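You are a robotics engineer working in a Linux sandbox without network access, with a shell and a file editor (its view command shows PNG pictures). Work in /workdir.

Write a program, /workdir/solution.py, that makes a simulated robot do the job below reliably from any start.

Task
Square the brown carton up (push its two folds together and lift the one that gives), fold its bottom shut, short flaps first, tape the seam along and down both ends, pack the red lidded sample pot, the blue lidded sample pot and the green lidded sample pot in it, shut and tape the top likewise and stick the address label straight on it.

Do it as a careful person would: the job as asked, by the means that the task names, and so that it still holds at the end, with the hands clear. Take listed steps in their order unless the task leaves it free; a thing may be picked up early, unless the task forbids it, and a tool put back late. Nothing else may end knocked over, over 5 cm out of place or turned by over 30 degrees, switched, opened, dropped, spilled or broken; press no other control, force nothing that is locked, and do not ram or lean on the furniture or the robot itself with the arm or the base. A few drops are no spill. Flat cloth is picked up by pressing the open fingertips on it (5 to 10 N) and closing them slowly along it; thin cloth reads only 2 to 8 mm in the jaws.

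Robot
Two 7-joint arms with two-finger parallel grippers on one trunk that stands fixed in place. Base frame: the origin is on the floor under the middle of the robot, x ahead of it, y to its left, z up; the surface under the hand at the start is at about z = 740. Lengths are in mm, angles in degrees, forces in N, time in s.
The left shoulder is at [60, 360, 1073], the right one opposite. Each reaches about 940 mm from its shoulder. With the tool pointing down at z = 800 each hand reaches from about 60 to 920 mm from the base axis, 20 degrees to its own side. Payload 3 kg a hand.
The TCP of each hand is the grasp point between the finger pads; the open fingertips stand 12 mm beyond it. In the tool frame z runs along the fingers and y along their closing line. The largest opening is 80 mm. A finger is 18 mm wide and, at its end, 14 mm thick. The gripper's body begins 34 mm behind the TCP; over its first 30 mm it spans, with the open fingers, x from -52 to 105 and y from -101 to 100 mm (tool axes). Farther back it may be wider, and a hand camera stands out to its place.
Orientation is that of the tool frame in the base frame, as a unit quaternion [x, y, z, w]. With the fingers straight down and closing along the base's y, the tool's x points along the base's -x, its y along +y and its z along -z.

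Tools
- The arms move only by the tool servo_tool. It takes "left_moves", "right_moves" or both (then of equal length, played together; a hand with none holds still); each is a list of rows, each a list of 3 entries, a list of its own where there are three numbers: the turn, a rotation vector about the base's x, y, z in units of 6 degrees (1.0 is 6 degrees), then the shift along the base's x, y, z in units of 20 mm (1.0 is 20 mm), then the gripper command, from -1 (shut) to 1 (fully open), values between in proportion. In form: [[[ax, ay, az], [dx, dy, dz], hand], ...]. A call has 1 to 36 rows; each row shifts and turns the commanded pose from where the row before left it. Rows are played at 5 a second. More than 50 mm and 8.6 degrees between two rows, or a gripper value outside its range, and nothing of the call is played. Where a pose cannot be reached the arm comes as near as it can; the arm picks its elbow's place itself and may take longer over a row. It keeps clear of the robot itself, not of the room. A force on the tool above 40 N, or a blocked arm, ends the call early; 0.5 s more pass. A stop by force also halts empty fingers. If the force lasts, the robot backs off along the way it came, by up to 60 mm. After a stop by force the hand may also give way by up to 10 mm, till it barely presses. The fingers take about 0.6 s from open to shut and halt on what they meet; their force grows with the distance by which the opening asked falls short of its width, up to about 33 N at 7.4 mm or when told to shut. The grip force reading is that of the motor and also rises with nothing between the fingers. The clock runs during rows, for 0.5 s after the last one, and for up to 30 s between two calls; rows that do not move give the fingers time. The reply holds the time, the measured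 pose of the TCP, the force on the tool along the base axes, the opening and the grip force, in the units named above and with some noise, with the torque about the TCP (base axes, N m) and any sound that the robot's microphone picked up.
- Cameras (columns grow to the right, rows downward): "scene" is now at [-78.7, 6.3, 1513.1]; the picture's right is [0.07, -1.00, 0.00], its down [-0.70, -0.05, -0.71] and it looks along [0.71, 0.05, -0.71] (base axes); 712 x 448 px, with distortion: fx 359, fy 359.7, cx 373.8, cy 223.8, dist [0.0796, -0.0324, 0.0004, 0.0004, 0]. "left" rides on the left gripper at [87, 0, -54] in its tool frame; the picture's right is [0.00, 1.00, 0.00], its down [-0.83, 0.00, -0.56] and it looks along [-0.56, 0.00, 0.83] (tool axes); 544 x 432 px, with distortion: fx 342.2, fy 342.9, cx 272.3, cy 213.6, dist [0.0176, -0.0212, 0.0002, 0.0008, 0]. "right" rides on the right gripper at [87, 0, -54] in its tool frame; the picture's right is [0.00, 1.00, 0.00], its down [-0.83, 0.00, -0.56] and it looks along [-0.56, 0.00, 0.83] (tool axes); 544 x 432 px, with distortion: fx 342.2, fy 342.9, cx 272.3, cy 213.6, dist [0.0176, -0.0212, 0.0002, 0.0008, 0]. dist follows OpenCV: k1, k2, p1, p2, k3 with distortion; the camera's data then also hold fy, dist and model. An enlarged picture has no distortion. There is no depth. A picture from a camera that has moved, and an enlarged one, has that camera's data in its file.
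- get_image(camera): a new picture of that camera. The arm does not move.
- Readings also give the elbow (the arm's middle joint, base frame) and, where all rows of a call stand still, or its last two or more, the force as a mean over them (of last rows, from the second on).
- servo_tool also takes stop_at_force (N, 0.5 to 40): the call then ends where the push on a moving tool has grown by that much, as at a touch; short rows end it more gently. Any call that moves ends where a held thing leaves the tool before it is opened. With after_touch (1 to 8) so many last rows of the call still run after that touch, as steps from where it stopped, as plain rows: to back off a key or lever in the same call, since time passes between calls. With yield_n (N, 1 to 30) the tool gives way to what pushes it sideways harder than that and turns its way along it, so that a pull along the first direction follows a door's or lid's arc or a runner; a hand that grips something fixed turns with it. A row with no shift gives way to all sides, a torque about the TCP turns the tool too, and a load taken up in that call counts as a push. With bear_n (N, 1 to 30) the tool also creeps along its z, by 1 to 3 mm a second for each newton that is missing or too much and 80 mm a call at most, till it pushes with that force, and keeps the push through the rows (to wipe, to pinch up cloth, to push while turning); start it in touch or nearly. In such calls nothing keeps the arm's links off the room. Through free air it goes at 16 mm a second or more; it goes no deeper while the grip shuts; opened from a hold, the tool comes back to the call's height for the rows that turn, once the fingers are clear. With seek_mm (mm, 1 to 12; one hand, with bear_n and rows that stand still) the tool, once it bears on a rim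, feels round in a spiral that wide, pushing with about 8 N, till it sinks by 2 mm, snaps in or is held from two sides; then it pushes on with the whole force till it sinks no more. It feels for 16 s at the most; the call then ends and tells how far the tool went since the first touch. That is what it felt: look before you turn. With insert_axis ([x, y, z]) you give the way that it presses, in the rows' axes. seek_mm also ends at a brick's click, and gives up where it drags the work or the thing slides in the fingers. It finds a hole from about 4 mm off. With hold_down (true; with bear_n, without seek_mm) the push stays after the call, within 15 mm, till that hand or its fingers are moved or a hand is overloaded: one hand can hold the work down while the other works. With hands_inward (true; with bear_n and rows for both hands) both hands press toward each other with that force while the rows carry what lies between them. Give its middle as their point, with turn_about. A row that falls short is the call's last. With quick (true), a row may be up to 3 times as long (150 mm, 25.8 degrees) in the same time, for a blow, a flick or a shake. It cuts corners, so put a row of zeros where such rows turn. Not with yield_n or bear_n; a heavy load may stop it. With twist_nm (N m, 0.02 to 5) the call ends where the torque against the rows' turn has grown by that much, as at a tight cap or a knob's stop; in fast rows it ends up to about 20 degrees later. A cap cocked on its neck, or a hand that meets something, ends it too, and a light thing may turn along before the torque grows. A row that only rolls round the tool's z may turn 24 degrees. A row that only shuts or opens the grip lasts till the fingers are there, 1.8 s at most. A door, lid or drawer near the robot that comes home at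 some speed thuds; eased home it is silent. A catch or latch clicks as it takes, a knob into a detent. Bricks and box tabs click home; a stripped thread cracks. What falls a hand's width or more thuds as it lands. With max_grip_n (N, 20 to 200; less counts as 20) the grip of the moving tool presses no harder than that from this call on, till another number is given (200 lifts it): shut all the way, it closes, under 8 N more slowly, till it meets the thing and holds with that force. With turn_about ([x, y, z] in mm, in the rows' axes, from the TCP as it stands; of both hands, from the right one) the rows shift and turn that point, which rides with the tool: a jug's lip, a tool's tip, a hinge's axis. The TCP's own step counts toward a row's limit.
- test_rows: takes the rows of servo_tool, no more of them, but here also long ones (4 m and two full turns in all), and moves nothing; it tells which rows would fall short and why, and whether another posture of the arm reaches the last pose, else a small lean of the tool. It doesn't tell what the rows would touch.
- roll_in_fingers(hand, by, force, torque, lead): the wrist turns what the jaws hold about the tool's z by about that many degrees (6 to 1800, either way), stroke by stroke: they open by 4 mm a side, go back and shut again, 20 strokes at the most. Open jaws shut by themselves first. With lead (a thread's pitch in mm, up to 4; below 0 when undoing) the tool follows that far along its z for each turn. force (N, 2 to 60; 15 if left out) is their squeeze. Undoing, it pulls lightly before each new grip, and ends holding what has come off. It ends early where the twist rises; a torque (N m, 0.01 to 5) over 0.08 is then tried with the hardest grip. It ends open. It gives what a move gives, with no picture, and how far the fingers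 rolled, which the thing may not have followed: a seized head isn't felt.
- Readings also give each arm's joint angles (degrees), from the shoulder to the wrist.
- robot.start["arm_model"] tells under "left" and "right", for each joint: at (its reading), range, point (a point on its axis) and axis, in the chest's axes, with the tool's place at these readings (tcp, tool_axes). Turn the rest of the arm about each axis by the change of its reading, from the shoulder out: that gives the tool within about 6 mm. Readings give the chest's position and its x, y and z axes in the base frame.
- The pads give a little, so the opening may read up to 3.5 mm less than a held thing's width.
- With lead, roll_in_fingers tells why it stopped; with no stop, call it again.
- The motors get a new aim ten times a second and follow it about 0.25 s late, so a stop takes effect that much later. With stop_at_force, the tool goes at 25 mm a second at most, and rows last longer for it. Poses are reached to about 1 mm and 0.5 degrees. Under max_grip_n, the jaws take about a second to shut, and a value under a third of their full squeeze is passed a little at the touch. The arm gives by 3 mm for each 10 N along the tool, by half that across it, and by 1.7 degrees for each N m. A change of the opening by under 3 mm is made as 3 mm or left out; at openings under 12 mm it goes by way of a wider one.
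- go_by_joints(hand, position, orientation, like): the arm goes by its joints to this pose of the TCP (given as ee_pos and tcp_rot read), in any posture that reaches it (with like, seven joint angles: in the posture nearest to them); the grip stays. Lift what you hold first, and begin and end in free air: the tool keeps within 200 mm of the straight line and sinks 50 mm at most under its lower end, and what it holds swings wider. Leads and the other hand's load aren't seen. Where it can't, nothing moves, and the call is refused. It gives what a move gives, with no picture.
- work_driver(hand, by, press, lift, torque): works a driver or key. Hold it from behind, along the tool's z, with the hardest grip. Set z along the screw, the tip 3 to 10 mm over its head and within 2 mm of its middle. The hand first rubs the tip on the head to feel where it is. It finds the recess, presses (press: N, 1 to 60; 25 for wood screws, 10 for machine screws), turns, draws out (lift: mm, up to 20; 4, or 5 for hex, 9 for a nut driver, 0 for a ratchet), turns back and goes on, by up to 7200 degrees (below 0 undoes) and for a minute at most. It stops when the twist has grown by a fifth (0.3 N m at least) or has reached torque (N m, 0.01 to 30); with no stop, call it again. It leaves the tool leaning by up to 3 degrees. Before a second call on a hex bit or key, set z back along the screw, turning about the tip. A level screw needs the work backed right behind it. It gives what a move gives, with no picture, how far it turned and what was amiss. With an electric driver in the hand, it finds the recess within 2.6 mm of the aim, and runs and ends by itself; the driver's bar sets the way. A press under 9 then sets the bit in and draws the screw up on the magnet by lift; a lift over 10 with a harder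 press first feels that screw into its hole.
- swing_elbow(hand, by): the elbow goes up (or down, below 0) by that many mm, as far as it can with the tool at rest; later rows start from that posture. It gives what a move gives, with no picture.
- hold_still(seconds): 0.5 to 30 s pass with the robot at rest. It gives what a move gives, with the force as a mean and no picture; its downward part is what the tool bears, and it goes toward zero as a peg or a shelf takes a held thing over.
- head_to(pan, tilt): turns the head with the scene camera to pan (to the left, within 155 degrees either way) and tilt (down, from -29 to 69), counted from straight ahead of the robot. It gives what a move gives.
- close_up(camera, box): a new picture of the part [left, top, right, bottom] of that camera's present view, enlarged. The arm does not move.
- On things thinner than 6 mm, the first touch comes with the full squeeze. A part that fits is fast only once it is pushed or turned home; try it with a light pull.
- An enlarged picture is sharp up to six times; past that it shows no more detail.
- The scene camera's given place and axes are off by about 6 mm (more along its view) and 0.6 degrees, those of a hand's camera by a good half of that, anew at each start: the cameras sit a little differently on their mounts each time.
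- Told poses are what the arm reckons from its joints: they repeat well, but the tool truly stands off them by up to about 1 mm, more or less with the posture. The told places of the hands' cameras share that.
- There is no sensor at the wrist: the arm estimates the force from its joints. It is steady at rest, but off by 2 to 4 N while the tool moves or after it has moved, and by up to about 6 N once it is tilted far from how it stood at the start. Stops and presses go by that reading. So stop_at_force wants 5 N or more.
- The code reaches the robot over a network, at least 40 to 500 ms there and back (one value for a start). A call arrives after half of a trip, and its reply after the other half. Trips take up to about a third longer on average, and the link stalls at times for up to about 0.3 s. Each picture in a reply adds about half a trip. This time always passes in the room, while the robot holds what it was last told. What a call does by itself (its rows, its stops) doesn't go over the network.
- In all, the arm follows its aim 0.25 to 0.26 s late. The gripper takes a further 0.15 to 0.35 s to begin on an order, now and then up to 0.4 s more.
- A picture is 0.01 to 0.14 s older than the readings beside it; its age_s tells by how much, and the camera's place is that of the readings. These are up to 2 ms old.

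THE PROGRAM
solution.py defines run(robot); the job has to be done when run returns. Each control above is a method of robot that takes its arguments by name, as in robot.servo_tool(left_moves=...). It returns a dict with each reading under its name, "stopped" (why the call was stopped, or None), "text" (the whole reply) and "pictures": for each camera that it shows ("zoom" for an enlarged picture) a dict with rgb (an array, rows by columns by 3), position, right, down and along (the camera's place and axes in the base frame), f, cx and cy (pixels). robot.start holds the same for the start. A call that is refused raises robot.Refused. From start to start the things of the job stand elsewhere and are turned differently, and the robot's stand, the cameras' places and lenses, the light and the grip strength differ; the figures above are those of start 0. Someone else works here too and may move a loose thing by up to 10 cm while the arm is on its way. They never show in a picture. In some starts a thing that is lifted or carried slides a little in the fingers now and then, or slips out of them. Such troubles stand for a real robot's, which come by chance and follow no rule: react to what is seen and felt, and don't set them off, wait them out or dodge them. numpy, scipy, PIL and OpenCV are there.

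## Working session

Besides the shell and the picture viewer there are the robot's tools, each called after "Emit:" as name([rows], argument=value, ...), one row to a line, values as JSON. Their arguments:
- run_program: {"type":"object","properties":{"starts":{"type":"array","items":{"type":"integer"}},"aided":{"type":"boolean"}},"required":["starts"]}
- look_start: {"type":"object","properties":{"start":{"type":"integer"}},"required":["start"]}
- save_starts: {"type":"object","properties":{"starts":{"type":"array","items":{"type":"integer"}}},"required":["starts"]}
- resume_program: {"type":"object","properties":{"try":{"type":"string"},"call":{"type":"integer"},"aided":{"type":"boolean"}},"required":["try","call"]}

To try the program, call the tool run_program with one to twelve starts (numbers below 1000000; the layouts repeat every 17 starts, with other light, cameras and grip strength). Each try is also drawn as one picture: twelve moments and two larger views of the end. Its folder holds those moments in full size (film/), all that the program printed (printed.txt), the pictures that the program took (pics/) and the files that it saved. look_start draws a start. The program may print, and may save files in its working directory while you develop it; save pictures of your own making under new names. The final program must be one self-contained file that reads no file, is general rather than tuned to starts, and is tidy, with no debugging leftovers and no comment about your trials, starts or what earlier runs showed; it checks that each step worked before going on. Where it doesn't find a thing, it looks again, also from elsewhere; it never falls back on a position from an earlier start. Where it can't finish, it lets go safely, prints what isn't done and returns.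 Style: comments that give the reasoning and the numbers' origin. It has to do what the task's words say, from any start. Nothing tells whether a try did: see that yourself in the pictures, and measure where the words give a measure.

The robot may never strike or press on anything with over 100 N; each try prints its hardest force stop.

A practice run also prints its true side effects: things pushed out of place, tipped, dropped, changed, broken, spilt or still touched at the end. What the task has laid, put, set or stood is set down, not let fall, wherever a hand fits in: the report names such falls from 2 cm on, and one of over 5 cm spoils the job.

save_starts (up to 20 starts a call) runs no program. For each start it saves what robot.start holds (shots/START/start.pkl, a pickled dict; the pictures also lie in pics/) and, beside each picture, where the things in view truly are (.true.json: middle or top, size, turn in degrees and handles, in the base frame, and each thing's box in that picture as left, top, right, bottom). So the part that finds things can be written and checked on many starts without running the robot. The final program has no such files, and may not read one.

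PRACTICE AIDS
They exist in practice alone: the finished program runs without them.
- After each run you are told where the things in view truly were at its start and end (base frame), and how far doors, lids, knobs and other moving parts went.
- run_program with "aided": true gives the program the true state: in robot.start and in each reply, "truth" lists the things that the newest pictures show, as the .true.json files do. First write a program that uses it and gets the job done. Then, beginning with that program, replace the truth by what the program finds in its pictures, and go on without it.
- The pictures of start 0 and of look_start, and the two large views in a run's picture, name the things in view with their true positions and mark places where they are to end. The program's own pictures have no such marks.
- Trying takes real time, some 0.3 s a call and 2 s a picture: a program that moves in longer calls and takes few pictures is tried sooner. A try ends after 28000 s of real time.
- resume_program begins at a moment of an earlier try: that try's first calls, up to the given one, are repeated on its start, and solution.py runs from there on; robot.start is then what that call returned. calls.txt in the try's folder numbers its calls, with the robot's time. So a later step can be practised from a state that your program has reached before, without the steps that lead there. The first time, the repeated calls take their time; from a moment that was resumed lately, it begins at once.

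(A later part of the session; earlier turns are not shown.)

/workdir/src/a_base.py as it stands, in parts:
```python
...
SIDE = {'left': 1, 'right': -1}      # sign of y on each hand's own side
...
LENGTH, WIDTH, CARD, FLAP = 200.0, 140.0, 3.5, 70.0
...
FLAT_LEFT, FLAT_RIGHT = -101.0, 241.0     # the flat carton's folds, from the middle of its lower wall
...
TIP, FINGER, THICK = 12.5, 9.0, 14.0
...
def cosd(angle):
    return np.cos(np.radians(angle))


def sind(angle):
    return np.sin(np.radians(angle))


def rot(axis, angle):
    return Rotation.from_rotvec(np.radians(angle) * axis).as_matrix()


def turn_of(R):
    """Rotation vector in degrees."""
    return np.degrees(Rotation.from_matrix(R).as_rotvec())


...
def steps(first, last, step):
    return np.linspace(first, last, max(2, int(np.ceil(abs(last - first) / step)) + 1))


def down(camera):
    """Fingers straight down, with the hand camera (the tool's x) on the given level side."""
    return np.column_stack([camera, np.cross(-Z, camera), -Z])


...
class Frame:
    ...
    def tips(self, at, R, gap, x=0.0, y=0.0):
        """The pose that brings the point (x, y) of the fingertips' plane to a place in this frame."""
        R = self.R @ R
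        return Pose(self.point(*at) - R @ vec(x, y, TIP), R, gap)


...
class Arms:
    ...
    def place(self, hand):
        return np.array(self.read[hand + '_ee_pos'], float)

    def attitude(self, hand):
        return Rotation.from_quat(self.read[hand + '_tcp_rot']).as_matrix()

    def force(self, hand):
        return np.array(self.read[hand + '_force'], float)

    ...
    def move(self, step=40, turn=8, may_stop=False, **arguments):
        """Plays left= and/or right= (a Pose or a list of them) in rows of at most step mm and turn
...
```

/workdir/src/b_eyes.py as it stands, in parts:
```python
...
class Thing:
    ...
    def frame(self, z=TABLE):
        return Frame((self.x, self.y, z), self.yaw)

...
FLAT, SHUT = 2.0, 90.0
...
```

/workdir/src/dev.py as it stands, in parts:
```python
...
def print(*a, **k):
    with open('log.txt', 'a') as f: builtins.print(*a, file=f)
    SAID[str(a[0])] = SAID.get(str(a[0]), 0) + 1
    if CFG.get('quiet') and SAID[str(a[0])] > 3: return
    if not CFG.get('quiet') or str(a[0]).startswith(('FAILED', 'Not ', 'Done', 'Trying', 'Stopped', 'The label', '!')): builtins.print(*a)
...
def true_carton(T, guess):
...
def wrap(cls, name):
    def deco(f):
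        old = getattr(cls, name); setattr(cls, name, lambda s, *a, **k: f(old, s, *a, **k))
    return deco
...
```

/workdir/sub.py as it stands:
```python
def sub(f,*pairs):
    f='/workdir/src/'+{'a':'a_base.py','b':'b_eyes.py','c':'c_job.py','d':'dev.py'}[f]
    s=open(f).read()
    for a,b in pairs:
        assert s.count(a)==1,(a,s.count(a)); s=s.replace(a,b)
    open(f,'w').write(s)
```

Emit:
resume_program(try="083_start15", call=315, aided=true)

```text
start 15: the program ran to its end; ended at 754 s after 35 calls; force stops 0; side effects: none; picture: runs/091_start15/film.png
truly, at the start (base frame, mm): brown carton middle [735.0, 50.0, 742.0], turned -86.0 degrees; red lidded sample pot middle [574.0, -250.0, 770.0], turned -85.0 degrees; brown carton inside top [686.0, 46.0, 813.0], turned -86.0 degrees; blue lidded sample pot middle [654.0, -243.0, 770.0], turned -85.0 degrees; green lidded sample pot middle [733.0, -236.0, 770.0], turned -85.0 degrees; address label middle [646.0, 283.0, 823.0], turned -94.0 degrees; red tape gun middle [703.0, -364.0, 777.0], turned 5.0 degrees; brown carton right bottom flap middle [660.0, -126.0, 744.0], turned to -0.0 degrees (shut 90.0, open 0.0); sample board middle [706.0, -324.0, 744.0], turned -85.0 degrees; brown carton back bottom flap middle [654.0, -96.0, 751.0], turned to 0.0 degrees (shut 90.0, open 0.0); brown carton right wall middle [748.0, -120.0, 744.0], turned to 2.0 degrees (shut 90.0, open 0.0); label feeder middle [679.0, 281.0, 785.0], turned -94.0 degrees; brown carton back wall middle [745.0, -90.0, 751.0], turned to 178.0 degrees (shut 90.0, open 0.0); label board middle [663.0, 282.0, 744.0], turned -94.0 degrees; brown carton back top flap middle [837.0, -83.0, 751.0],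 turned to 0.0 degrees (shut 90.0, open 0.0); brown carton left bottom flap middle [646.0, 73.0, 748.0], turned to 0.0 degrees (shut 90.0, open 0.0)
truly, at the end (base frame, mm): brown carton middle [610.0, -103.0, 797.0], turned -180.0 degrees; address label middle [602.0, -3.0, 855.0], turned -90.0 degrees; brown carton back top flap middle [604.0, 5.0, 853.0], turned to 90.3 degrees (shut 90.0, open 0.0); brown carton front top flap middle [610.0, -67.0, 853.0], turned to 90.2 degrees (shut 90.0, open 0.0); brown carton right top flap middle [541.0, -30.0, 849.0], turned to 90.0 degrees (shut 90.0, open 0.0); brown carton back wall middle [604.0, 41.0, 797.0], turned to 92.7 degrees (shut 90.0, open 0.0); brown carton left top flap middle [673.0, -32.0, 849.0], turned to 90.0 degrees (shut 90.0, open 0.0); brown carton right wall middle [505.0, -31.0, 797.0], turned to 87.3 degrees (shut 90.0, open 0.0); brown carton back bottom flap middle [604.0, 5.0, 742.0], turned to 90.0 degrees (shut 90.0, open 0.0); brown carton left wall middle [709.0, -31.0, 797.0], turned to 87.3 degrees (shut 90.0, open 0.0); label feeder middle [680.0, 281.0, 785.0], turned -93.0 degrees; label board middle [664.0, 282.0, 744.0], turned -93.0 degrees; red tape gun middle [701.0, -359.0, 777.0], turned 5.0 degrees; sample board middle [706.0, -324.0, 744.0], turned -85.0 degrees
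truly, parts that move: brown carton right bottom flap turns from 90 (shut) to 0 (open) degrees: -0 at the start, -0 to -0 on the way, -0 at the end; brown carton back bottom flap turns from 90 (shut) to 0 (open) degrees: 0 at the start, 0 to 90 on the way, 90 at the end; brown carton right wall turns from 90 (shut) to 0 (open) degrees: 2 at the start, 2 to 87.3 on the way, 87.3 at the end; brown carton back wall turns from 90 (shut) to 0 (open) degrees: 178 at the start, 92.7 to 178 on the way, 92.7 at the end; brown carton back top flap turns from 90 (shut) to 0 (open) degrees: 0 at the start, 0 to 90.3 on the way, 90.3 at the end; brown carton left bottom flap turns from 90 (shut) to 0 (open) degrees: 0 at the start, 0 to 0 on the way, 0 at the end; brown carton front top flap turns from 90 (shut) to 0 (open) degrees: 90.2 at the start, 90.2 to 90.2 on the way, 90.2 at the end; brown carton right top flap turns from 90 (shut) to 0 (open) degrees: 90 at the start, 89.9 to 90 on the way, 90 at the end
11 stick the label on [call 315 t680]
   find approach label feeder [646. 282.2 -3.6] err [-0. -0.8 0.4] q 0.75 best 1.10
   find approach label feeder [646.7 282.6 -3.6] err [ 0.7 -0.4 0.4] q 0.69 best 0.98
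   joints left [14.8, 29.7, -9.2, 95.2, 5.5, 70.5, -0.1] -> [-94.1, 64.8, 97.2, 150.8, -121.1, 49.5, -12.0] off [-0.1  0.1 -0.1] 5.3s 
   still label feeder [646.4 282.6 -3.2] err [ 0.4 -0.4 0.8] q 0.53 d 0.5
   joints left [-85.5, 64.2, 93.6, 141.2, -119.5, 48.7, -14.4] -> [-36.3, 45.8, 86.5, 124.5, -103.1, 64.0, 11.3] off [-0.1 -0.9  0.2] 2.2s 
   in hand held [ 0.8 -1.5 0.3] q 0.63
   joints left [-89.5, 57.2, 107.9, 122.4, -53.3, 85.6, 36.7] -> [31.3, -9.9, -32.1, 126.8, -6.1, 61.8, 2.4] off [ 0.  -0.4 -0.1] 5.4s 
   look stick_label bottom [607. -31.8 -0.1 93. 90. 90. 90. 90. ] err [ 0. -0.8 -0.1 0.6 0. 0. -0.3 -0.2] q 0.42
   find stick_label label [602.7 -3.8 -0.1] err [ 0.7 -0.8 -0.1] q 0.76 best 1.02
The label lies 0 degrees off the line of the carton.
   fmax 3 13
```

```bash
cd /workdir && sed -n 1,14p runs/083_start16/log.txt | cut -c1-160 | head -8; grep -n "fmax" runs/083_start*/log.txt | awk -F: '{a[$1]=a[$1]" |"$3} END{for(k in a)print k,a[k]}' | sed 's/ *fmax//g; s/\[[^]]*\]//g'
```

```text
0 find the things [call 0 t0]
   find everywhere tape gun [ 598.1 -383.1 0.3] err [-1.9 -0.1 0.3] q 0.69 best 1.01
   find everywhere red pot [ 572.3 -241.6 0. ] err [-1.7 -0.6 0. ] q 0.67 best 1.05
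   find everywhere blue pot [ 652.5 -240.7 0. ] err [-1.5 0.3 0. ] q 0.61 best 1.04
   find everywhere green pot [ 732.3 -240.4 0. ] err [-1.7 -0.4 0. ] q 0.67 best 1.15
   fmax 3 1 
1 square the carton [call 16 t19]
   still side [692.6 74.2 -87.1 2. ] err [-0.4 1.2 -0.1 0. ] q 0.38 d 0.9
runs/083_start16/log.txt  | 3 1  | 32 34  | 8 10  | 12 12  | 3 4  | 18 8  | 11 14  | 8 8  | 3 11  | 4 7  | 19 10  | 9 12  | 3 3 
runs/083_start15/log.txt  | 2 4  | 33 33  | 9 9  | 11 11  | 1 3  | 17 12  | 12 14  | 7 10  | 2 3  | 5 6  | 21 12 
runs/083_start6/log.txt  | 2 2  | 34 34  | 10 10  | 10 9  | 2 3  | 16 8  | 12 10  | 8 8  | 2 7  | 5 7  | 21 10 
runs/083_start14/log.txt  | 2 3  | 34 33  | 7 8  | 10 10  | 3 2  | 19 13  | 11 9  | 9 6  | 3 3  | 7 4  | 23 11  | 7 7  | 4 3 
runs/083_start3/log.txt  | 2 3  | 31 33  | 10 10  | 7 6  | 3 2  | 16 8  | 15 11  | 6 7  | 3 3  | 4 5  | 18 10  | 4 8  | 2 1 
```

```bash
cd /workdir && ./mk >/dev/null; ./mk quiet trace=3 l0=$(./ln "arms.move(left=[left(*way)") l1=$(./ln "arms.move(left=[left(*way)") forces=3 tries=1 stop=2 from 83:16 1; python3 - <<'P'
import json
c=json.load(open('/workdir/cfg.json')); del c['trace']; c['l0']-=1; c['l1']+=22; c['joints']=1; del c['quiet']; json.dump(c,open('/workdir/cfg.json','w')); print(c)
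P
```

```text
resume 083_start16 call 16
{'l0': 1039.0, 'l1': 1062.0, 'forces': 3.0, 'tries': 1.0, 'stop': 2.0, 'state': '/workdir/runs/083_start16/state01.pkl', 'joints': 1}
```

Emit:
resume_program(try="083_start16", call=16, aided=true)

```text
start 16: the program ran to its end; ended at 73 s after 23 calls; force stops 0; side effects: none; picture: runs/092_start16/film.png
truly, at the start (base frame, mm): brown carton middle [692.0, 73.0, 742.0], turned -87.0 degrees; red lidded sample pot middle [574.0, -241.0, 770.0], turned -90.0 degrees; brown carton inside top [643.0, 70.0, 813.0], turned -87.0 degrees; blue lidded sample pot middle [654.0, -241.0, 770.0], turned -90.0 degrees; green lidded sample pot middle [734.0, -240.0, 770.0], turned -90.0 degrees; address label middle [684.0, 306.0, 823.0], turned -100.0 degrees; label feeder middle [717.0, 300.0, 785.0], turned -100.0 degrees; red tape gun middle [693.0, -365.0, 777.0], turned 0.0 degrees; brown carton left bottom flap middle [604.0, 99.0, 748.0], turned to 0.0 degrees (shut 90.0, open 0.0); brown carton left wall middle [691.0, 103.0, 748.0], turned to 2.0 degrees (shut 90.0, open 0.0); sample board middle [700.0, -325.0, 744.0], turned -90.0 degrees; label board middle [701.0, 303.0, 744.0], turned -100.0 degrees; brown carton front bottom flap middle [601.0, 68.0, 742.0], turned to 0.0 degrees (shut 90.0, open 0.0); brown carton left top flap middle [778.0, 107.0, 748.0], turned to 0.0 degrees (shut 90.0, open 0.0); brown carton front top flap middle [784.0, 77.0, 742.0], turned to 0.0 degrees (shut 90.0, open 0.0); carton leaflet middle [925.0, 181.0, 873.0], turned -88.0 degrees
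truly, at the end (base frame, mm): brown carton middle [578.0, 58.0, 742.0], turned -90.0 degrees; red lidded sample pot middle [574.0, -241.0, 770.0], turned -90.0 degrees; brown carton inside top [528.0, 58.0, 813.0], turned -90.0 degrees; blue lidded sample pot middle [654.0, -241.0, 770.0], turned -90.0 degrees; green lidded sample pot middle [734.0, -240.0, 770.0], turned -90.0 degrees; address label middle [684.0, 306.0, 823.0], turned -100.0 degrees; red tape gun middle [693.0, -365.0, 777.0], turned 0.0 degrees; label feeder middle [717.0, 300.0, 785.0], turned -100.0 degrees; sample board middle [700.0, -325.0, 744.0], turned -90.0 degrees; label board middle [701.0, 303.0, 744.0], turned -100.0 degrees; brown carton right wall middle [577.0, -112.0, 744.0], turned to 2.0 degrees (shut 90.0, open 0.0); brown carton right bottom flap middle [490.0, -112.0, 744.0], turned to -0.2 degrees (shut 90.0, open 0.0); brown carton back wall middle [577.0, -82.0, 751.0], turned to 178.0 degrees (shut 90.0, open 0.0); brown carton right top flap middle [665.0, -113.0, 744.0], turned to -0.1 degrees (shut 90.0, open 0.0); brown carton back bottom flap middle [486.0, -82.0, 750.0], turned to 0.2 degrees (shut 90.0, open 0.0); brown carton back top flap middle [669.0, -82.0, 750.0], turned to 0.2 degrees (shut 90.0, open 0.0)
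truly, parts that move: brown carton left bottom flap turns from 90 (shut) to 0 (open) degrees: 0 at the start, 0 to 0 on the way, 0 at the end; brown carton left wall turns from 90 (shut) to 0 (open) degrees: 2 at the start, 2 to 2 on the way, 2 at the end; brown carton front bottom flap turns from 90 (shut) to 0 (open) degrees: 0 at the start, 0 to 0.2 on the way, 0.1 at the end; brown carton left top flap turns from 90 (shut) to 0 (open) degrees: 0 at the start, 0 to 0 on the way, 0 at the end; brown carton front top flap turns from 90 (shut) to 0 (open) degrees: 0 at the start, 0 to 0.1 on the way, 0 at the end; brown carton right bottom flap turns from 90 (shut) to 0 (open) degrees: -0 at the start, -0.2 to -0 on the way, -0.2 at the end; brown carton back bottom flap turns from 90 (shut) to 0 (open) degrees: 0 at the start, 0 to 0.2 on the way, 0.2 at the end; brown carton right wall turns from 90 (shut) to 0 (open) degrees: 2 at the start, 2 to 2 on the way, 2 at the end
1 square the carton [call 16 t20]
   still side [692.4 74.6 -87.1 2. ] err [-0.6 1.6 -0. 0. ] q 0.39 d 0.8
   look slide_flat side [576.6 57.4 -90.2 2. ] err [-1.4 0.4 0.1 0. ] q 0.41
    F ('push_folds', 1048) [0.0, 23.0, 1.6] [-2.7, -25.6, 5.2] 16.5 [ 547. -192.  755.] [] [-0.18, -0.26, 0.15] [30.6, 31.3, -9.4, 131.2, 14.2, 18.5, 99.6] [42.7, 33.7, -17.7, 127.9, 25.3, 21.9, -85.9] [550.8, 165.2, 755.8] [0.23, 0.01, -0.23]
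    F ('push_folds', 1048) [-1.3, 30.5, 5.5] [-3.1, -32.4, 5.9] 16.5 [ 547. -192.  755.] [] [-0.22, -0.33, 0.16] [30.9, 31.3, -9.7, 131.1, 14.0, 18.8, 99.9] [42.8, 33.8, -17.9, 127.8, 25.1, 22.0, -85.6] [550.9, 165.3, 755.8] [0.27, 0.03, -0.27]
    F ('sweep', 1040) [1.0, 30.7, 0.8] [0.0, -27.5, 6.3] 16.5 [ 548. -189.  844.] [] [-0.38, 0.03, 0.07] [34.9, 18.4, -14.7, 133.6, 8.5, 29.4, 104.1] [43.5, 34.2, -17.8, 127.2, 24.6, 22.3, -84.2] [550.9, 156.5, 755.4] [0.3, 0.0, -0.1]
   joints left [31.8, -9.8, -32.5, 126.4, -5.7, 62.2, 2.6] -> [0.1, -8.6, -2.3, 127.1, -0.2, 61.2, -2.1] off [ 0.  -0.5  0.2] 1.9s time: 70.7|left_ee_pos: [560.0, 379.5, 1080.2]|left_tcp_rot: [0.0, 1.0, -0.001, 0.003]|left_force: [0.3, 0.3, -1.2]|left_wrist_torque: [-0.18, 0.11, -
   joints right [32.1, -9.5, -27.5, 126.7, -5.1, 62.0, 7.5] -> [2.0, -8.3, 1.4, 126.7, 0.2, 61.7, 3.4] off [-0.1 -0.2  0.1] 1.8s time: 72.5|left_ee_pos: [560.1, 379.6, 1080.3]|left_tcp_rot: [0.0, 1.0, -0.001, 0.003]|left_force: [1.3, -0.8, -0.9]|left_wrist_torque: [-0.01, 0.17, 
FAILED 1 (Failed(Failed('the carton stayed flat')), [810, 47])
```

```bash
cd /workdir && cat > exp.py <<'P'
VARS = eval(open('/workdir/vars.txt').read())
@wrap(Job, 'push_folds')
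def _(old, s):
    arms = s.arms
    def truth():
        arms.robot.T = {}; arms.robot.get_image(camera='scene'); T = arms.robot.T
        return T
    for F, lz, ll, rz, rl in VARS:
        T = truth(); c = true_carton(T, s.carton); frame = replace(c, x=c.x - 1, y=c.y + .4).frame(); near, gap = -28, 16
        slack = [0]
        def left(a, sq, up=0):
            return frame.tips((FLAT_LEFT + sq - CARD * sind(a), near, lz + up + (2 * FINGER * sind(-ll) if ll < 0 else 0) + (2 * FINGER * sind(ll) if ll > 0 else 0) * 1), rot(Y, -ll) @ down(-X), gap, x=-FINGER) if ll >= 0 else frame.tips((FLAT_LEFT + sq - CARD * sind(a), near, lz + up), rot(Y, -ll) @ down(-X), gap, x=-FINGER)
        def right(a, sq, up=0):
            return frame.tips((FLAT_RIGHT - sq + WIDTH * (cosd(a) - 1) + CARD * sind(a), near, rz + up + WIDTH * (sind(a) - sind(FLAT))), rot(Y, rl) @ down(-X), gap, x=FINGER)
        def push(): return (arms.force('right') - arms.force('left')) @ frame.R[:, 0] / 2
        arms.move(left=[left(2, -6, 120), left(2, -6, 20)], right=[right(2, -6, 120), right(2, -6, 20)])
        arms.move(left=left(2, -6), right=right(2, -6), step=5)
        free, sq = push(), F / 2.4 - 3
        try:
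            for _ in range(3):
                arms.move(left=left(2, sq), right=right(2, sq), step=3)
                miss = F - (push() - free)
                if miss < 1.5: break
                sq += min(miss / 2.4, 4)
            got = push() - free; tilt = [turn_of(arms.attitude(h) @ arms.aim[h].R.T) @ frame.R[:, 1] for h in SIDE]; zs = [arms.place(h)[2] - arms.aim[h].p[2] for h in SIDE]
            out = []
            for a0, a1 in ((2, 4), (4, 7)):
                A = steps(a0, a1, 0.7)[1:]
                arms.move(left=[left(a, sq) for a in A], right=[right(a, sq) for a in A])
                T = truth(); out.append(true_carton(T, s.carton).shear)
            A = steps(7, 2, 1.5)
            arms.move(left=[left(a, sq * (a - 2) / 5 - 2) for a in A], right=[right(a, sq * (a - 2) / 5 - 2) for a in A])
        except Failed as e: out = e
        arms.move(left=[left(2, -8), left(2, -8, 120)], right=[right(2, -8), right(2, -8, 120)], step=15)
        print('! %s' % ((F, lz, ll, rz, rl),), 'from %.1f' % c.shear, 'F %.0f' % got, np.round(tilt, 1), np.round(zs, 1), out)
    raise SystemExit
P
echo "[(33,2,0,1.7,0),(33,1,0,1.7,0),(25,2,0,1.7,0),(36,2,0,1.7,0),(33,2,0,6,0),(33,2,0,9,0),(33,2,-8,1.7,0),(25,2,-8,1.7,0),(33,2,0,1.7,0),(33,1.5,5,1.7,0),(33,2,0,1.7,5),(33,2,0,1.7,-5),(33,2,0,1.7,0)]" > vars.txt; ./mk quiet exp=1 tries=1 stop=2 from 83:16 1; python3 -c "
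exec(open('src/a_base.py').read()); print((rot(Y,-10)@down(-X)).round(2))"
```

```text
resume 083_start16 call 16
[[-0.98  0.    0.17]
 [ 0.    1.    0.  ]
 [-0.17  0.   -0.98]]
```

```bash
cd /workdir && echo "[(33,2,0,1.7,0),(25,2,0,1.7,0),(36,2,0,1.7,0),(33,1,0,1.7,0),(33,2,0,6,0),(33,2,0,9,0),(33,2,-5,1.7,0),(33,2,0,1.7,0),(33,0.8,4,1.7,0),(25,0.8,4,1.7,0),(33,2,0,3.3,5),(33,2,0,1.7,-5),(25,2,0,1.7,-5),(33,2,0,1.7,0)]" > vars.txt
```

```text
(no output)
```

Emit:
resume_program(try="083_start16", call=16, aided=true)

```text
start 16: the program ran to its end; ended at 186 s after 120 calls; force stops 1, the hardest at 40 N; side effects: none; picture: runs/093_start16/film.png
truly, at the start (base frame, mm): brown carton middle [692.0, 73.0, 742.0], turned -87.0 degrees; red lidded sample pot middle [574.0, -241.0, 770.0], turned -90.0 degrees; brown carton inside top [643.0, 70.0, 813.0], turned -87.0 degrees; blue lidded sample pot middle [654.0, -241.0, 770.0], turned -90.0 degrees; green lidded sample pot middle [734.0, -240.0, 770.0], turned -90.0 degrees; address label middle [684.0, 306.0, 823.0], turned -100.0 degrees; label feeder middle [717.0, 300.0, 785.0], turned -100.0 degrees; red tape gun middle [693.0, -365.0, 777.0], turned 0.0 degrees; brown carton left bottom flap middle [604.0, 99.0, 748.0], turned to 0.0 degrees (shut 90.0, open 0.0); brown carton left wall middle [691.0, 103.0, 748.0], turned to 2.0 degrees (shut 90.0, open 0.0); sample board middle [700.0, -325.0, 744.0], turned -90.0 degrees; label board middle [701.0, 303.0, 744.0], turned -100.0 degrees; brown carton front bottom flap middle [601.0, 68.0, 742.0], turned to 0.0 degrees (shut 90.0, open 0.0); brown carton left top flap middle [778.0, 107.0, 748.0], turned to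 0.0 degrees (shut 90.0, open 0.0); brown carton front top flap middle [784.0, 77.0, 742.0], turned to 0.0 degrees (shut 90.0, open 0.0); carton leaflet middle [925.0, 181.0, 873.0], turned -88.0 degrees
truly, at the end (base frame, mm): brown carton middle [577.0, 46.0, 742.0], turned -90.0 degrees; red lidded sample pot middle [572.0, -248.0, 770.0], turned -89.0 degrees; brown carton inside top [527.0, 46.0, 813.0], turned -90.0 degrees; blue lidded sample pot middle [652.0, -246.0, 770.0], turned -89.0 degrees; green lidded sample pot middle [732.0, -244.0, 770.0], turned -88.0 degrees; address label middle [684.0, 306.0, 823.0], turned -100.0 degrees; red tape gun middle [693.0, -369.0, 777.0], turned 1.0 degrees; label feeder middle [717.0, 300.0, 785.0], turned -100.0 degrees; sample board middle [699.0, -330.0, 744.0], turned -89.0 degrees; label board middle [701.0, 303.0, 744.0], turned -100.0 degrees; brown carton right wall middle [578.0, -124.0, 744.0], turned to 2.0 degrees (shut 90.0, open 0.0); brown carton right bottom flap middle [490.0, -124.0, 744.0], turned to -0.0 degrees (shut 90.0, open 0.0); brown carton back wall middle [578.0, -94.0, 751.0], turned to 178.0 degrees (shut 90.0, open 0.0); brown carton right top flap middle [665.0, -123.0, 744.0], turned to -0.0 degrees (shut 90.0, open 0.0); brown carton back bottom flap middle [486.0, -94.0, 751.0], turned to 0.0 degrees (shut 90.0, open 0.0); brown carton back top flap middle [669.0, -93.0, 751.0], turned to 0.0 degrees (shut 90.0, open 0.0)
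truly, parts that move: brown carton left bottom flap turns from 90 (shut) to 0 (open) degrees: 0 at the start, 0 to 0 on the way, 0 at the end; brown carton left wall turns from 90 (shut) to 0 (open) degrees: 2 at the start, 2 to 6.5 on the way, 2 at the end; brown carton front bottom flap turns from 90 (shut) to 0 (open) degrees: 0 at the start, 0 to 0.2 on the way, 0.2 at the end; brown carton left top flap turns from 90 (shut) to 0 (open) degrees: 0 at the start, 0 to 0 on the way, 0 at the end; brown carton front top flap turns from 90 (shut) to 0 (open) degrees: 0 at the start, 0 to 0.1 on the way, 0.1 at the end; brown carton back wall turns from 90 (shut) to 0 (open) degrees: 178 at the start, 173.6 to 178 on the way, 178 at the end; brown carton back top flap turns from 90 (shut) to 0 (open) degrees: 0 at the start, 0 to 0 on the way, 0 at the end; brown carton back bottom flap turns from 90 (shut) to 0 (open) degrees: 0 at the start, 0 to 0 on the way, 0 at the end
! (33, 2, 0, 1.7, 0) from 2.0 F 32 [ 0.8 -0.5] [ 1.9 -0.6] [2.0, 2.1]
! (25, 2, 0, 1.7, 0) from 2.0 F 24 [ 0.5 -0.4] [1.7 0. ] [2.0, 2.1]
! (36, 2, 0, 1.7, 0) from 2.0 F 37 [ 0.9 -0.7] [1.7 1. ] [2.1, 2.1]
! (33, 1, 0, 1.7, 0) from 2.0 F 32 [ 0.7 -0.6] [2.3 1.1] [2.0, 2.0]
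! (33, 2, 0, 6, 0) from 2.0 F 33 [ 0.8 -0.8] [2.4 1. ] [3.2, 6.5]
! (33, 2, 0, 9, 0) from 2.0 F 34 [ 0.9 -0.9] [2.3 1.7] [2.0, 2.1]
! (33, 2, -5, 1.7, 0) from 2.0 F 32 [ 0.8 -0.8] [2.2 5.9] [2.0, 4.5]
! (33, 2, 0, 1.7, 0) from 2.0 F 33 [ 1.  -0.6] [2.1 1.7] [2.1, 2.1]
! (33, 0.8, 4, 1.7, 0) from 2.0 F 33 [ 0.9 -0.7] [2.3 2.4] [2.0, 2.1]
! STOP 131 ('square', 982) stopped in row 4 (right hand): the force on the tool passed its limit  [546.9, 159.6, 758.9] [1.1, -1.8, -0.9] [0.15, 0.18, -0.06] [40.9, 32.6, -15.4, 128.8, 34.3, 21.0, -93.7] [254.0, 221.0, 1296.0] [550.9, -209.4, 760.2] [-0.9, 0.7, 2.6] [0.0, -0.1, -0.08] [36.9, 31.3, -16.4, 131.3, 25.3, 20.1, 88.3] [258.9, -238.9, 1302.0]
FAILED 1 (Failed(Failed('stopped in row 4 (right hand): the force on the tool passed its limit at 40 N (the readings are from after the stop); the commanded pose is now the measured one')), [810, 47])
```

```bash
cd /workdir && python3 - <<'P'
from sub import sub
sub('c',
('''            z = 1.7 + WIDTH * (sind(angle) - sind(FLAT))
''','''            # The tips meet the fold just under its crease, 8.4 mm up: pushed lower down, it stays shut.
            z = 5.5 + WIDTH * (sind(angle) - sind(FLAT))
'''))
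P
./mk quiet tries=1 stop=2
```

```text
(no output)
```

Emit:
run_program(starts=[16,4,7,9], aided=true)

```text
start 16: the program ran to its end; ended at 128 s after 58 calls; force stops 0; side effects: none; picture: runs/094_start16/film.png
truly, at the start (base frame, mm): brown carton middle [692.0, 73.0, 742.0], turned -87.0 degrees; red lidded sample pot middle [574.0, -241.0, 770.0], turned -90.0 degrees; brown carton inside top [643.0, 70.0, 813.0], turned -87.0 degrees; blue lidded sample pot middle [654.0, -241.0, 770.0], turned -90.0 degrees; green lidded sample pot middle [734.0, -240.0, 770.0], turned -90.0 degrees; address label middle [684.0, 306.0, 823.0], turned -100.0 degrees; label feeder middle [717.0, 300.0, 785.0], turned -100.0 degrees; red tape gun middle [693.0, -365.0, 777.0], turned 0.0 degrees; brown carton left bottom flap middle [604.0, 99.0, 748.0], turned to 0.0 degrees (shut 90.0, open 0.0); brown carton left wall middle [691.0, 103.0, 748.0], turned to 2.0 degrees (shut 90.0, open 0.0); sample board middle [700.0, -325.0, 744.0], turned -90.0 degrees; label board middle [701.0, 303.0, 744.0], turned -100.0 degrees; brown carton front bottom flap middle [601.0, 68.0, 742.0], turned to 0.0 degrees (shut 90.0, open 0.0); brown carton left top flap middle [778.0, 107.0, 748.0], turned to 0.0 degrees (shut 90.0, open 0.0); brown carton front top flap middle [784.0, 77.0, 742.0], turned to 0.0 degrees (shut 90.0, open 0.0); carton leaflet middle [925.0, 181.0, 873.0], turned -88.0 degrees
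truly, at the end (base frame, mm): brown carton middle [578.0, -46.0, 742.0], turned -90.0 degrees; red lidded sample pot middle [574.0, -241.0, 770.0], turned -90.0 degrees; blue lidded sample pot middle [654.0, -241.0, 770.0], turned -90.0 degrees; green lidded sample pot middle [734.0, -240.0, 770.0], turned -90.0 degrees; address label middle [684.0, 306.0, 823.0], turned -100.0 degrees; brown carton back bottom flap middle [487.0, -65.0, 884.0], turned to 0.0 degrees (shut 90.0, open 0.0); brown carton back wall middle [578.0, -65.0, 884.0], turned to 98.2 degrees (shut 90.0, open 0.0); brown carton left bottom flap middle [492.0, 47.0, 813.0], turned to 0.0 degrees (shut 90.0, open 0.0); brown carton right bottom flap middle [490.0, -157.0, 813.0], turned to 0.0 degrees (shut 90.0, open 0.0); brown carton left wall middle [579.0, 46.0, 813.0], turned to 81.8 degrees (shut 90.0, open 0.0); brown carton right wall middle [578.0, -157.0, 813.0], turned to 81.8 degrees (shut 90.0, open 0.0); brown carton back top flap middle [670.0, -66.0, 884.0], turned to 0.0 degrees (shut 90.0, open 0.0); brown carton left top flap middle [667.0, 46.0, 813.0], turned to 0.0 degrees (shut 90.0, open 0.0); brown carton right top flap middle [665.0, -158.0, 813.0], turned to 0.0 degrees (shut 90.0, open 0.0); brown carton front bottom flap middle [487.0, -45.0, 742.0], turned to 0.1 degrees (shut 90.0, open 0.0); brown carton front top flap middle [670.0, -46.0, 742.0], turned to 0.1 degrees (shut 90.0, open 0.0)
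truly, parts that move: brown carton left bottom flap turns from 90 (shut) to 0 (open) degrees: 0 at the start, 0 to 0 on the way, 0 at the end; brown carton left wall turns from 90 (shut) to 0 (open) degrees: 2 at the start, 2 to 135 on the way, 81.8 at the end; brown carton front bottom flap turns from 90 (shut) to 0 (open) degrees: 0 at the start, 0 to 0.1 on the way, 0.1 at the end; brown carton left top flap turns from 90 (shut) to 0 (open) degrees: 0 at the start, 0 to 0 on the way, 0 at the end; brown carton front top flap turns from 90 (shut) to 0 (open) degrees: 0 at the start, 0 to 0.1 on the way, 0.1 at the end; brown carton right bottom flap turns from 90 (shut) to 0 (open) degrees: -0 at the start, -0 to -0 on the way, 0 at the end; brown carton back bottom flap turns from 90 (shut) to 0 (open) degrees: 0 at the start, 0 to 0 on the way, 0 at the end; brown carton right wall turns from 90 (shut) to 0 (open) degrees: 2 at the start, 2 to 135 on the way, 81.8 at the end

start 4: the program ran to its end; ended at 121 s after 58 calls; force stops 0; side effects: none; picture: runs/094_start4/film.png
truly, at the start (base frame, mm): brown carton middle [710.0, 177.0, 742.0], turned -90.0 degrees; red lidded sample pot middle [577.0, -132.0, 770.0], turned -89.0 degrees; brown carton inside top [660.0, 176.0, 813.0], turned -90.0 degrees; blue lidded sample pot middle [657.0, -130.0, 770.0], turned -89.0 degrees; green lidded sample pot middle [737.0, -129.0, 770.0], turned -89.0 degrees; address label middle [690.0, 437.0, 823.0], turned -89.0 degrees; label feeder middle [723.0, 438.0, 785.0], turned -89.0 degrees; label board middle [707.0, 437.0, 744.0], turned -89.0 degrees; brown carton left bottom flap middle [622.0, 206.0, 748.0], turned to 0.0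 degrees (shut 90.0, open 0.0); red tape gun middle [698.0, -254.0, 777.0], turned 1.0 degrees; brown carton left wall middle [710.0, 207.0, 748.0], turned to 2.0 degrees (shut 90.0, open 0.0); brown carton front bottom flap middle [619.0, 176.0, 742.0], turned to 0.0 degrees (shut 90.0, open 0.0); brown carton right bottom flap middle [623.0, 6.0, 744.0], turned to -0.0 degrees (shut 90.0, open 0.0); sample board middle [704.0, -214.0, 744.0], turned -89.0 degrees; brown carton back bottom flap middle [619.0, 36.0, 751.0], turned to 0.0 degrees (shut 90.0, open 0.0); brown carton right wall middle [711.0, 6.0, 744.0], turned to 2.0 degrees (shut 90.0, open 0.0)
truly, at the end (base frame, mm): brown carton middle [580.0, 69.0, 742.0], turned -90.0 degrees; red lidded sample pot middle [577.0, -132.0, 770.0], turned -89.0 degrees; blue lidded sample pot middle [657.0, -130.0, 770.0], turned -89.0 degrees; green lidded sample pot middle [737.0, -128.0, 770.0], turned -89.0 degrees; address label middle [690.0, 437.0, 823.0], turned -89.0 degrees; brown carton back bottom flap middle [489.0, 49.0, 884.0], turned to 0.0 degrees (shut 90.0, open 0.0); brown carton back wall middle [580.0, 49.0, 884.0], turned to 98.2 degrees (shut 90.0, open 0.0); brown carton left bottom flap middle [492.0, 160.0, 813.0], turned to 0.0 degrees (shut 90.0, open 0.0); brown carton right bottom flap middle [493.0, -43.0, 813.0], turned to -0.0 degrees (shut 90.0, open 0.0); brown carton left wall middle [580.0, 161.0, 813.0], turned to 81.8 degrees (shut 90.0, open 0.0); brown carton right wall middle [580.0, -43.0, 813.0], turned to 81.8 degrees (shut 90.0, open 0.0); brown carton back top flap middle [671.0, 49.0, 884.0], turned to 0.0 degrees (shut 90.0, open 0.0); brown carton left top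 flap middle [667.0, 161.0, 813.0], turned to 0.0 degrees (shut 90.0, open 0.0); brown carton right top flap middle [668.0, -43.0, 813.0], turned to -0.0 degrees (shut 90.0, open 0.0); brown carton front bottom flap middle [489.0, 68.0, 742.0], turned to 0.2 degrees (shut 90.0, open 0.0); red tape gun middle [698.0, -254.0, 777.0], turned 1.0 degrees
truly, parts that move: brown carton left bottom flap turns from 90 (shut) to 0 (open) degrees: 0 at the start, 0 to 0 on the way, 0 at the end; brown carton left wall turns from 90 (shut) to 0 (open) degrees: 2 at the start, 2 to 135 on the way, 81.8 at the end; brown carton front bottom flap turns from 90 (shut) to 0 (open) degrees: 0 at the start, 0 to 0.2 on the way, 0.2 at the end; brown carton right bottom flap turns from 90 (shut) to 0 (open) degrees: -0 at the start, -0 to -0 on the way, -0 at the end; brown carton back bottom flap turns from 90 (shut) to 0 (open) degrees: 0 at the start, 0 to 0 on the way, 0 at the end; brown carton right wall turns from 90 (shut) to 0 (open) degrees: 2 at the start, 2 to 135 on the way, 81.8 at the end; brown carton left top flap turns from 90 (shut) to 0 (open) degrees: 0 at the start, 0 to 0 on the way, 0 at the end; brown carton back wall turns from 90 (shut) to 0 (open) degrees: 178 at the start, 45 to 178 on the way, 98.2 at the end

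start 7: the program ran to its end; ended at 122 s after 58 calls; force stops 0; side effects: none; picture: runs/094_start7/film.png
truly, at the start (base frame, mm): brown carton middle [726.0, 122.0, 742.0], turned -110.0 degrees; red lidded sample pot middle [592.0, -167.0, 770.0], turned -96.0 degrees; brown carton inside top [680.0, 138.0, 813.0], turned -110.0 degrees; blue lidded sample pot middle [672.0, -175.0, 770.0], turned -96.0 degrees; green lidded sample pot middle [751.0, -182.0, 770.0], turned -96.0 degrees; address label middle [698.0, 365.0, 823.0], turned -72.0 degrees; red tape gun middle [698.0, -302.0, 777.0], turned -5.0 degrees; sample board middle [708.0, -263.0, 744.0], turned -96.0 degrees; label feeder middle [729.0, 375.0, 785.0], turned -72.0 degrees; brown carton right wall middle [669.0, -39.0, 744.0], turned to 2.0 degrees (shut 90.0, open 0.0); brown carton left bottom flap middle [654.0, 180.0, 748.0], turned to 0.0 degrees (shut 90.0, open 0.0); brown carton right top flap middle [752.0, -68.0, 744.0], turned to -0.0 degrees (shut 90.0, open 0.0); label board middle [714.0, 370.0, 744.0], turned -72.0 degrees; brown carton back wall middle [680.0, -10.0, 751.0], turned to 178.0 degrees (shut 90.0, open 0.0); brown carton front bottom flap middle [640.0, 152.0, 742.0], turned to 0.0 degrees (shut 90.0, open 0.0); brown carton back top flap middle [766.0, -40.0, 751.0], turned to 0.0 degrees (shut 90.0, open 0.0)
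truly, at the end (base frame, mm): brown carton middle [578.0, 33.0, 742.0], turned -90.0 degrees; red lidded sample pot middle [592.0, -167.0, 770.0], turned -96.0 degrees; blue lidded sample pot middle [672.0, -175.0, 770.0], turned -96.0 degrees; green lidded sample pot middle [751.0, -182.0, 770.0], turned -96.0 degrees; address label middle [698.0, 365.0, 823.0], turned -72.0 degrees; brown carton back bottom flap middle [487.0, 12.0, 884.0], turned to 0.0 degrees (shut 90.0, open 0.0); brown carton back wall middle [578.0, 12.0, 884.0], turned to 98.9 degrees (shut 90.0, open 0.0); brown carton left bottom flap middle [490.0, 124.0, 813.0], turned to 0.0 degrees (shut 90.0, open 0.0); brown carton right bottom flap middle [491.0, -80.0, 812.0], turned to -0.0 degrees (shut 90.0, open 0.0); brown carton left wall middle [578.0, 124.0, 813.0], turned to 81.1 degrees (shut 90.0, open 0.0); brown carton right wall middle [578.0, -79.0, 813.0], turned to 81.1 degrees (shut 90.0, open 0.0); brown carton back top flap middle [669.0, 12.0, 884.0], turned to 0.0 degrees (shut 90.0, open 0.0); brown carton left top flap middle [665.0, 125.0, 813.0], turned to 0.0 degrees (shut 90.0, open 0.0); brown carton right top flap middle [666.0, -79.0, 812.0], turned to -0.0 degrees (shut 90.0, open 0.0); brown carton front bottom flap middle [487.0, 33.0, 742.0], turned to 0.2 degrees (shut 90.0, open 0.0); red tape gun middle [698.0, -302.0, 777.0], turned -6.0 degrees
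truly, parts that move: brown carton right wall turns from 90 (shut) to 0 (open) degrees: 2 at the start, 2 to 135 on the way, 81.1 at the end; brown carton left bottom flap turns from 90 (shut) to 0 (open) degrees: 0 at the start, 0 to 0 on the way, 0 at the end; brown carton right top flap turns from 90 (shut) to 0 (open) degrees: -0 at the start, -0 to -0 on the way, -0 at the end; brown carton back wall turns from 90 (shut) to 0 (open) degrees: 178 at the start, 45 to 178 on the way, 98.9 at the end; brown carton front bottom flap turns from 90 (shut) to 0 (open) degrees: 0 at the start, 0 to 0.2 on the way, 0.2 at the end; brown carton back top flap turns from 90 (shut) to 0 (open) degrees: 0 at the start, 0 to 0 on the way, 0 at the end; brown carton left wall turns from 90 (shut) to 0 (open) degrees: 2 at the start, 2 to 135 on the way, 81.1 at the end; brown carton right bottom flap turns from 90 (shut) to 0 (open) degrees: -0 at the start, -0 to -0 on the way, -0 at the end

start 9: the program ran to its end; ended at 146 s after 59 calls; force stops 0; side effects: none; picture: runs/094_start9/film.png
truly, at the start (base frame, mm): brown carton middle [698.0, 63.0, 742.0], turned -86.0 degrees; red lidded sample pot middle [574.0, -222.0, 770.0], turned -86.0 degrees; brown carton inside top [648.0, 60.0, 813.0], turned -86.0 degrees; blue lidded sample pot middle [653.0, -217.0, 770.0], turned -86.0 degrees; green lidded sample pot middle [733.0, -212.0, 770.0], turned -86.0 degrees; address label middle [684.0, 302.0, 823.0], turned -88.0 degrees; label feeder middle [717.0, 303.0, 785.0], turned -88.0 degrees; brown carton left bottom flap middle [608.0, 88.0, 748.0], turned to 0.0 degrees (shut 90.0, open 0.0); label board middle [701.0, 303.0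, 744.0], turned -88.0 degrees; brown carton front bottom flap middle [606.0, 58.0, 742.0], turned to 0.0 degrees (shut 90.0, open 0.0); brown carton left wall middle [696.0, 93.0, 748.0], turned to 2.0 degrees (shut 90.0, open 0.0); red tape gun middle [700.0, -339.0, 777.0], turned 4.0 degrees; brown carton left top flap middle [783.0, 99.0, 748.0], turned to 0.0 degrees (shut 90.0, open 0.0); sample board middle [704.0, -299.0, 744.0], turned -86.0 degrees; brown carton front top flap middle [789.0, 69.0, 742.0], turned to 0.0 degrees (shut 90.0, open 0.0); brown carton back bottom flap middle [615.0, -82.0, 751.0], turned to 0.0 degrees (shut 90.0, open 0.0)
truly, at the end (base frame, mm): brown carton middle [577.0, -22.0, 742.0], turned -90.0 degrees; red lidded sample pot middle [574.0, -222.0, 770.0], turned -86.0 degrees; blue lidded sample pot middle [654.0, -217.0, 770.0], turned -86.0 degrees; green lidded sample pot middle [733.0, -212.0, 770.0], turned -86.0 degrees; address label middle [684.0, 302.0, 823.0], turned -88.0 degrees; brown carton back bottom flap middle [485.0, -40.0, 884.0], turned to 0.0 degrees (shut 90.0, open 0.0); brown carton back wall middle [577.0, -40.0, 884.0], turned to 97.5 degrees (shut 90.0, open 0.0); brown carton left bottom flap middle [489.0, 71.0, 813.0], turned to 0.0 degrees (shut 90.0, open 0.0); brown carton right bottom flap middle [489.0, -133.0, 813.0], turned to 0.0 degrees (shut 90.0, open 0.0); brown carton left wall middle [577.0, 71.0, 813.0], turned to 82.5 degrees (shut 90.0, open 0.0); brown carton right wall middle [576.0, -133.0, 813.0], turned to 82.5 degrees (shut 90.0, open 0.0); brown carton back top flap middle [668.0, -40.0, 884.0], turned to 0.0 degrees (shut 90.0, open 0.0); brown carton left top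 flap middle [664.0, 71.0, 813.0], turned to 0.0 degrees (shut 90.0, open 0.0); brown carton right top flap middle [664.0, -133.0, 813.0], turned to 0.0 degrees (shut 90.0, open 0.0); brown carton front bottom flap middle [485.0, -22.0, 742.0], turned to 0.1 degrees (shut 90.0, open 0.0); brown carton front top flap middle [668.0, -22.0, 742.0], turned to 0.2 degrees (shut 90.0, open 0.0)
truly, parts that move: brown carton left bottom flap turns from 90 (shut) to 0 (open) degrees: 0 at the start, 0 to 0 on the way, 0 at the end; brown carton front bottom flap turns from 90 (shut) to 0 (open) degrees: 0 at the start, 0 to 0.2 on the way, 0.1 at the end; brown carton left wall turns from 90 (shut) to 0 (open) degrees: 2 at the start, 2 to 135 on the way, 82.5 at the end; brown carton left top flap turns from 90 (shut) to 0 (open) degrees: 0 at the start, 0 to 0 on the way, 0 at the end; brown carton front top flap turns from 90 (shut) to 0 (open) degrees: 0 at the start, 0 to 0.2 on the way, 0.2 at the end; brown carton back bottom flap turns from 90 (shut) to 0 (open) degrees: 0 at the start, 0 to 0 on the way, 0 at the end; brown carton right bottom flap turns from 90 (shut) to 0 (open) degrees: -0 at the start, -0 to -0 on the way, 0 at the end; brown carton right wall turns from 90 (shut) to 0 (open) degrees: 2 at the start, 2 to 135 on the way, 82.5 at the end
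```

```bash
cd /workdir && for d in runs/094*; do echo $d; grep "look push\|look overf\|fmax\|near lim" $d/log.txt | tail -n +2| sed 's/  */ /g' | cut -c1-140; done
```

```text
runs/094_start16
 look push_folds side [576.7 7.6 -90.4 33.9] err [-1.3 -0.4 -0.1 -0. ] q 0.40
 look overfold side [577.1 -45.1 -90.6 82. ] err [-0.9 0.9 -0.3 0.2] q 0.46
 fmax 29 33 
runs/094_start4
 near limit ('slide_flat', 1003) right [57.1, 16.2, -26.3, 109.4, 8.5, 56.4, 117.2]
 near limit ('sweep', 1041) right [54.5, 24.3, -19.3, 114.8, 11.5, 42.6, 118.1]
 near limit ('push_folds', 1063) right [49.9, 4.1, -23.6, 123.0, 2.1, 53.2, 114.8]
 look push_folds side [577.8 120.6 -90. 35.7] err [-0.2 -0.4 -0.3 0. ] q 0.39
 look overfold side [579.6 69. -90. 81.9] err [-0.4 0. -0. 0.1] q 0.44
 fmax 35 32 
runs/094_start7
 look push_folds side [577.2 85.3 -90. 34.6] err [ 0.2 -0.7 -0. 0. ] q 0.41
 look overfold side [577.8 33.4 -90.1 81.3] err [-0.2 0.4 -0.1 0.2] q 0.47
 fmax 33 35 
runs/094_start9
 near limit ('sweep', 1041) right [39.3, 16.2, -11.2, 125.9, 4.6, 38.5, 115.4]
 look push_folds side [576.3 28.8 -90.3 35.4] err [-0.7 0.8 -0. -0.2] q 0.41
 look overfold side [576. -21.1 -90.1 82.4] err [-1. 0.9 0.2 -0.1] q 0.47
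 fmax 34 34 
```

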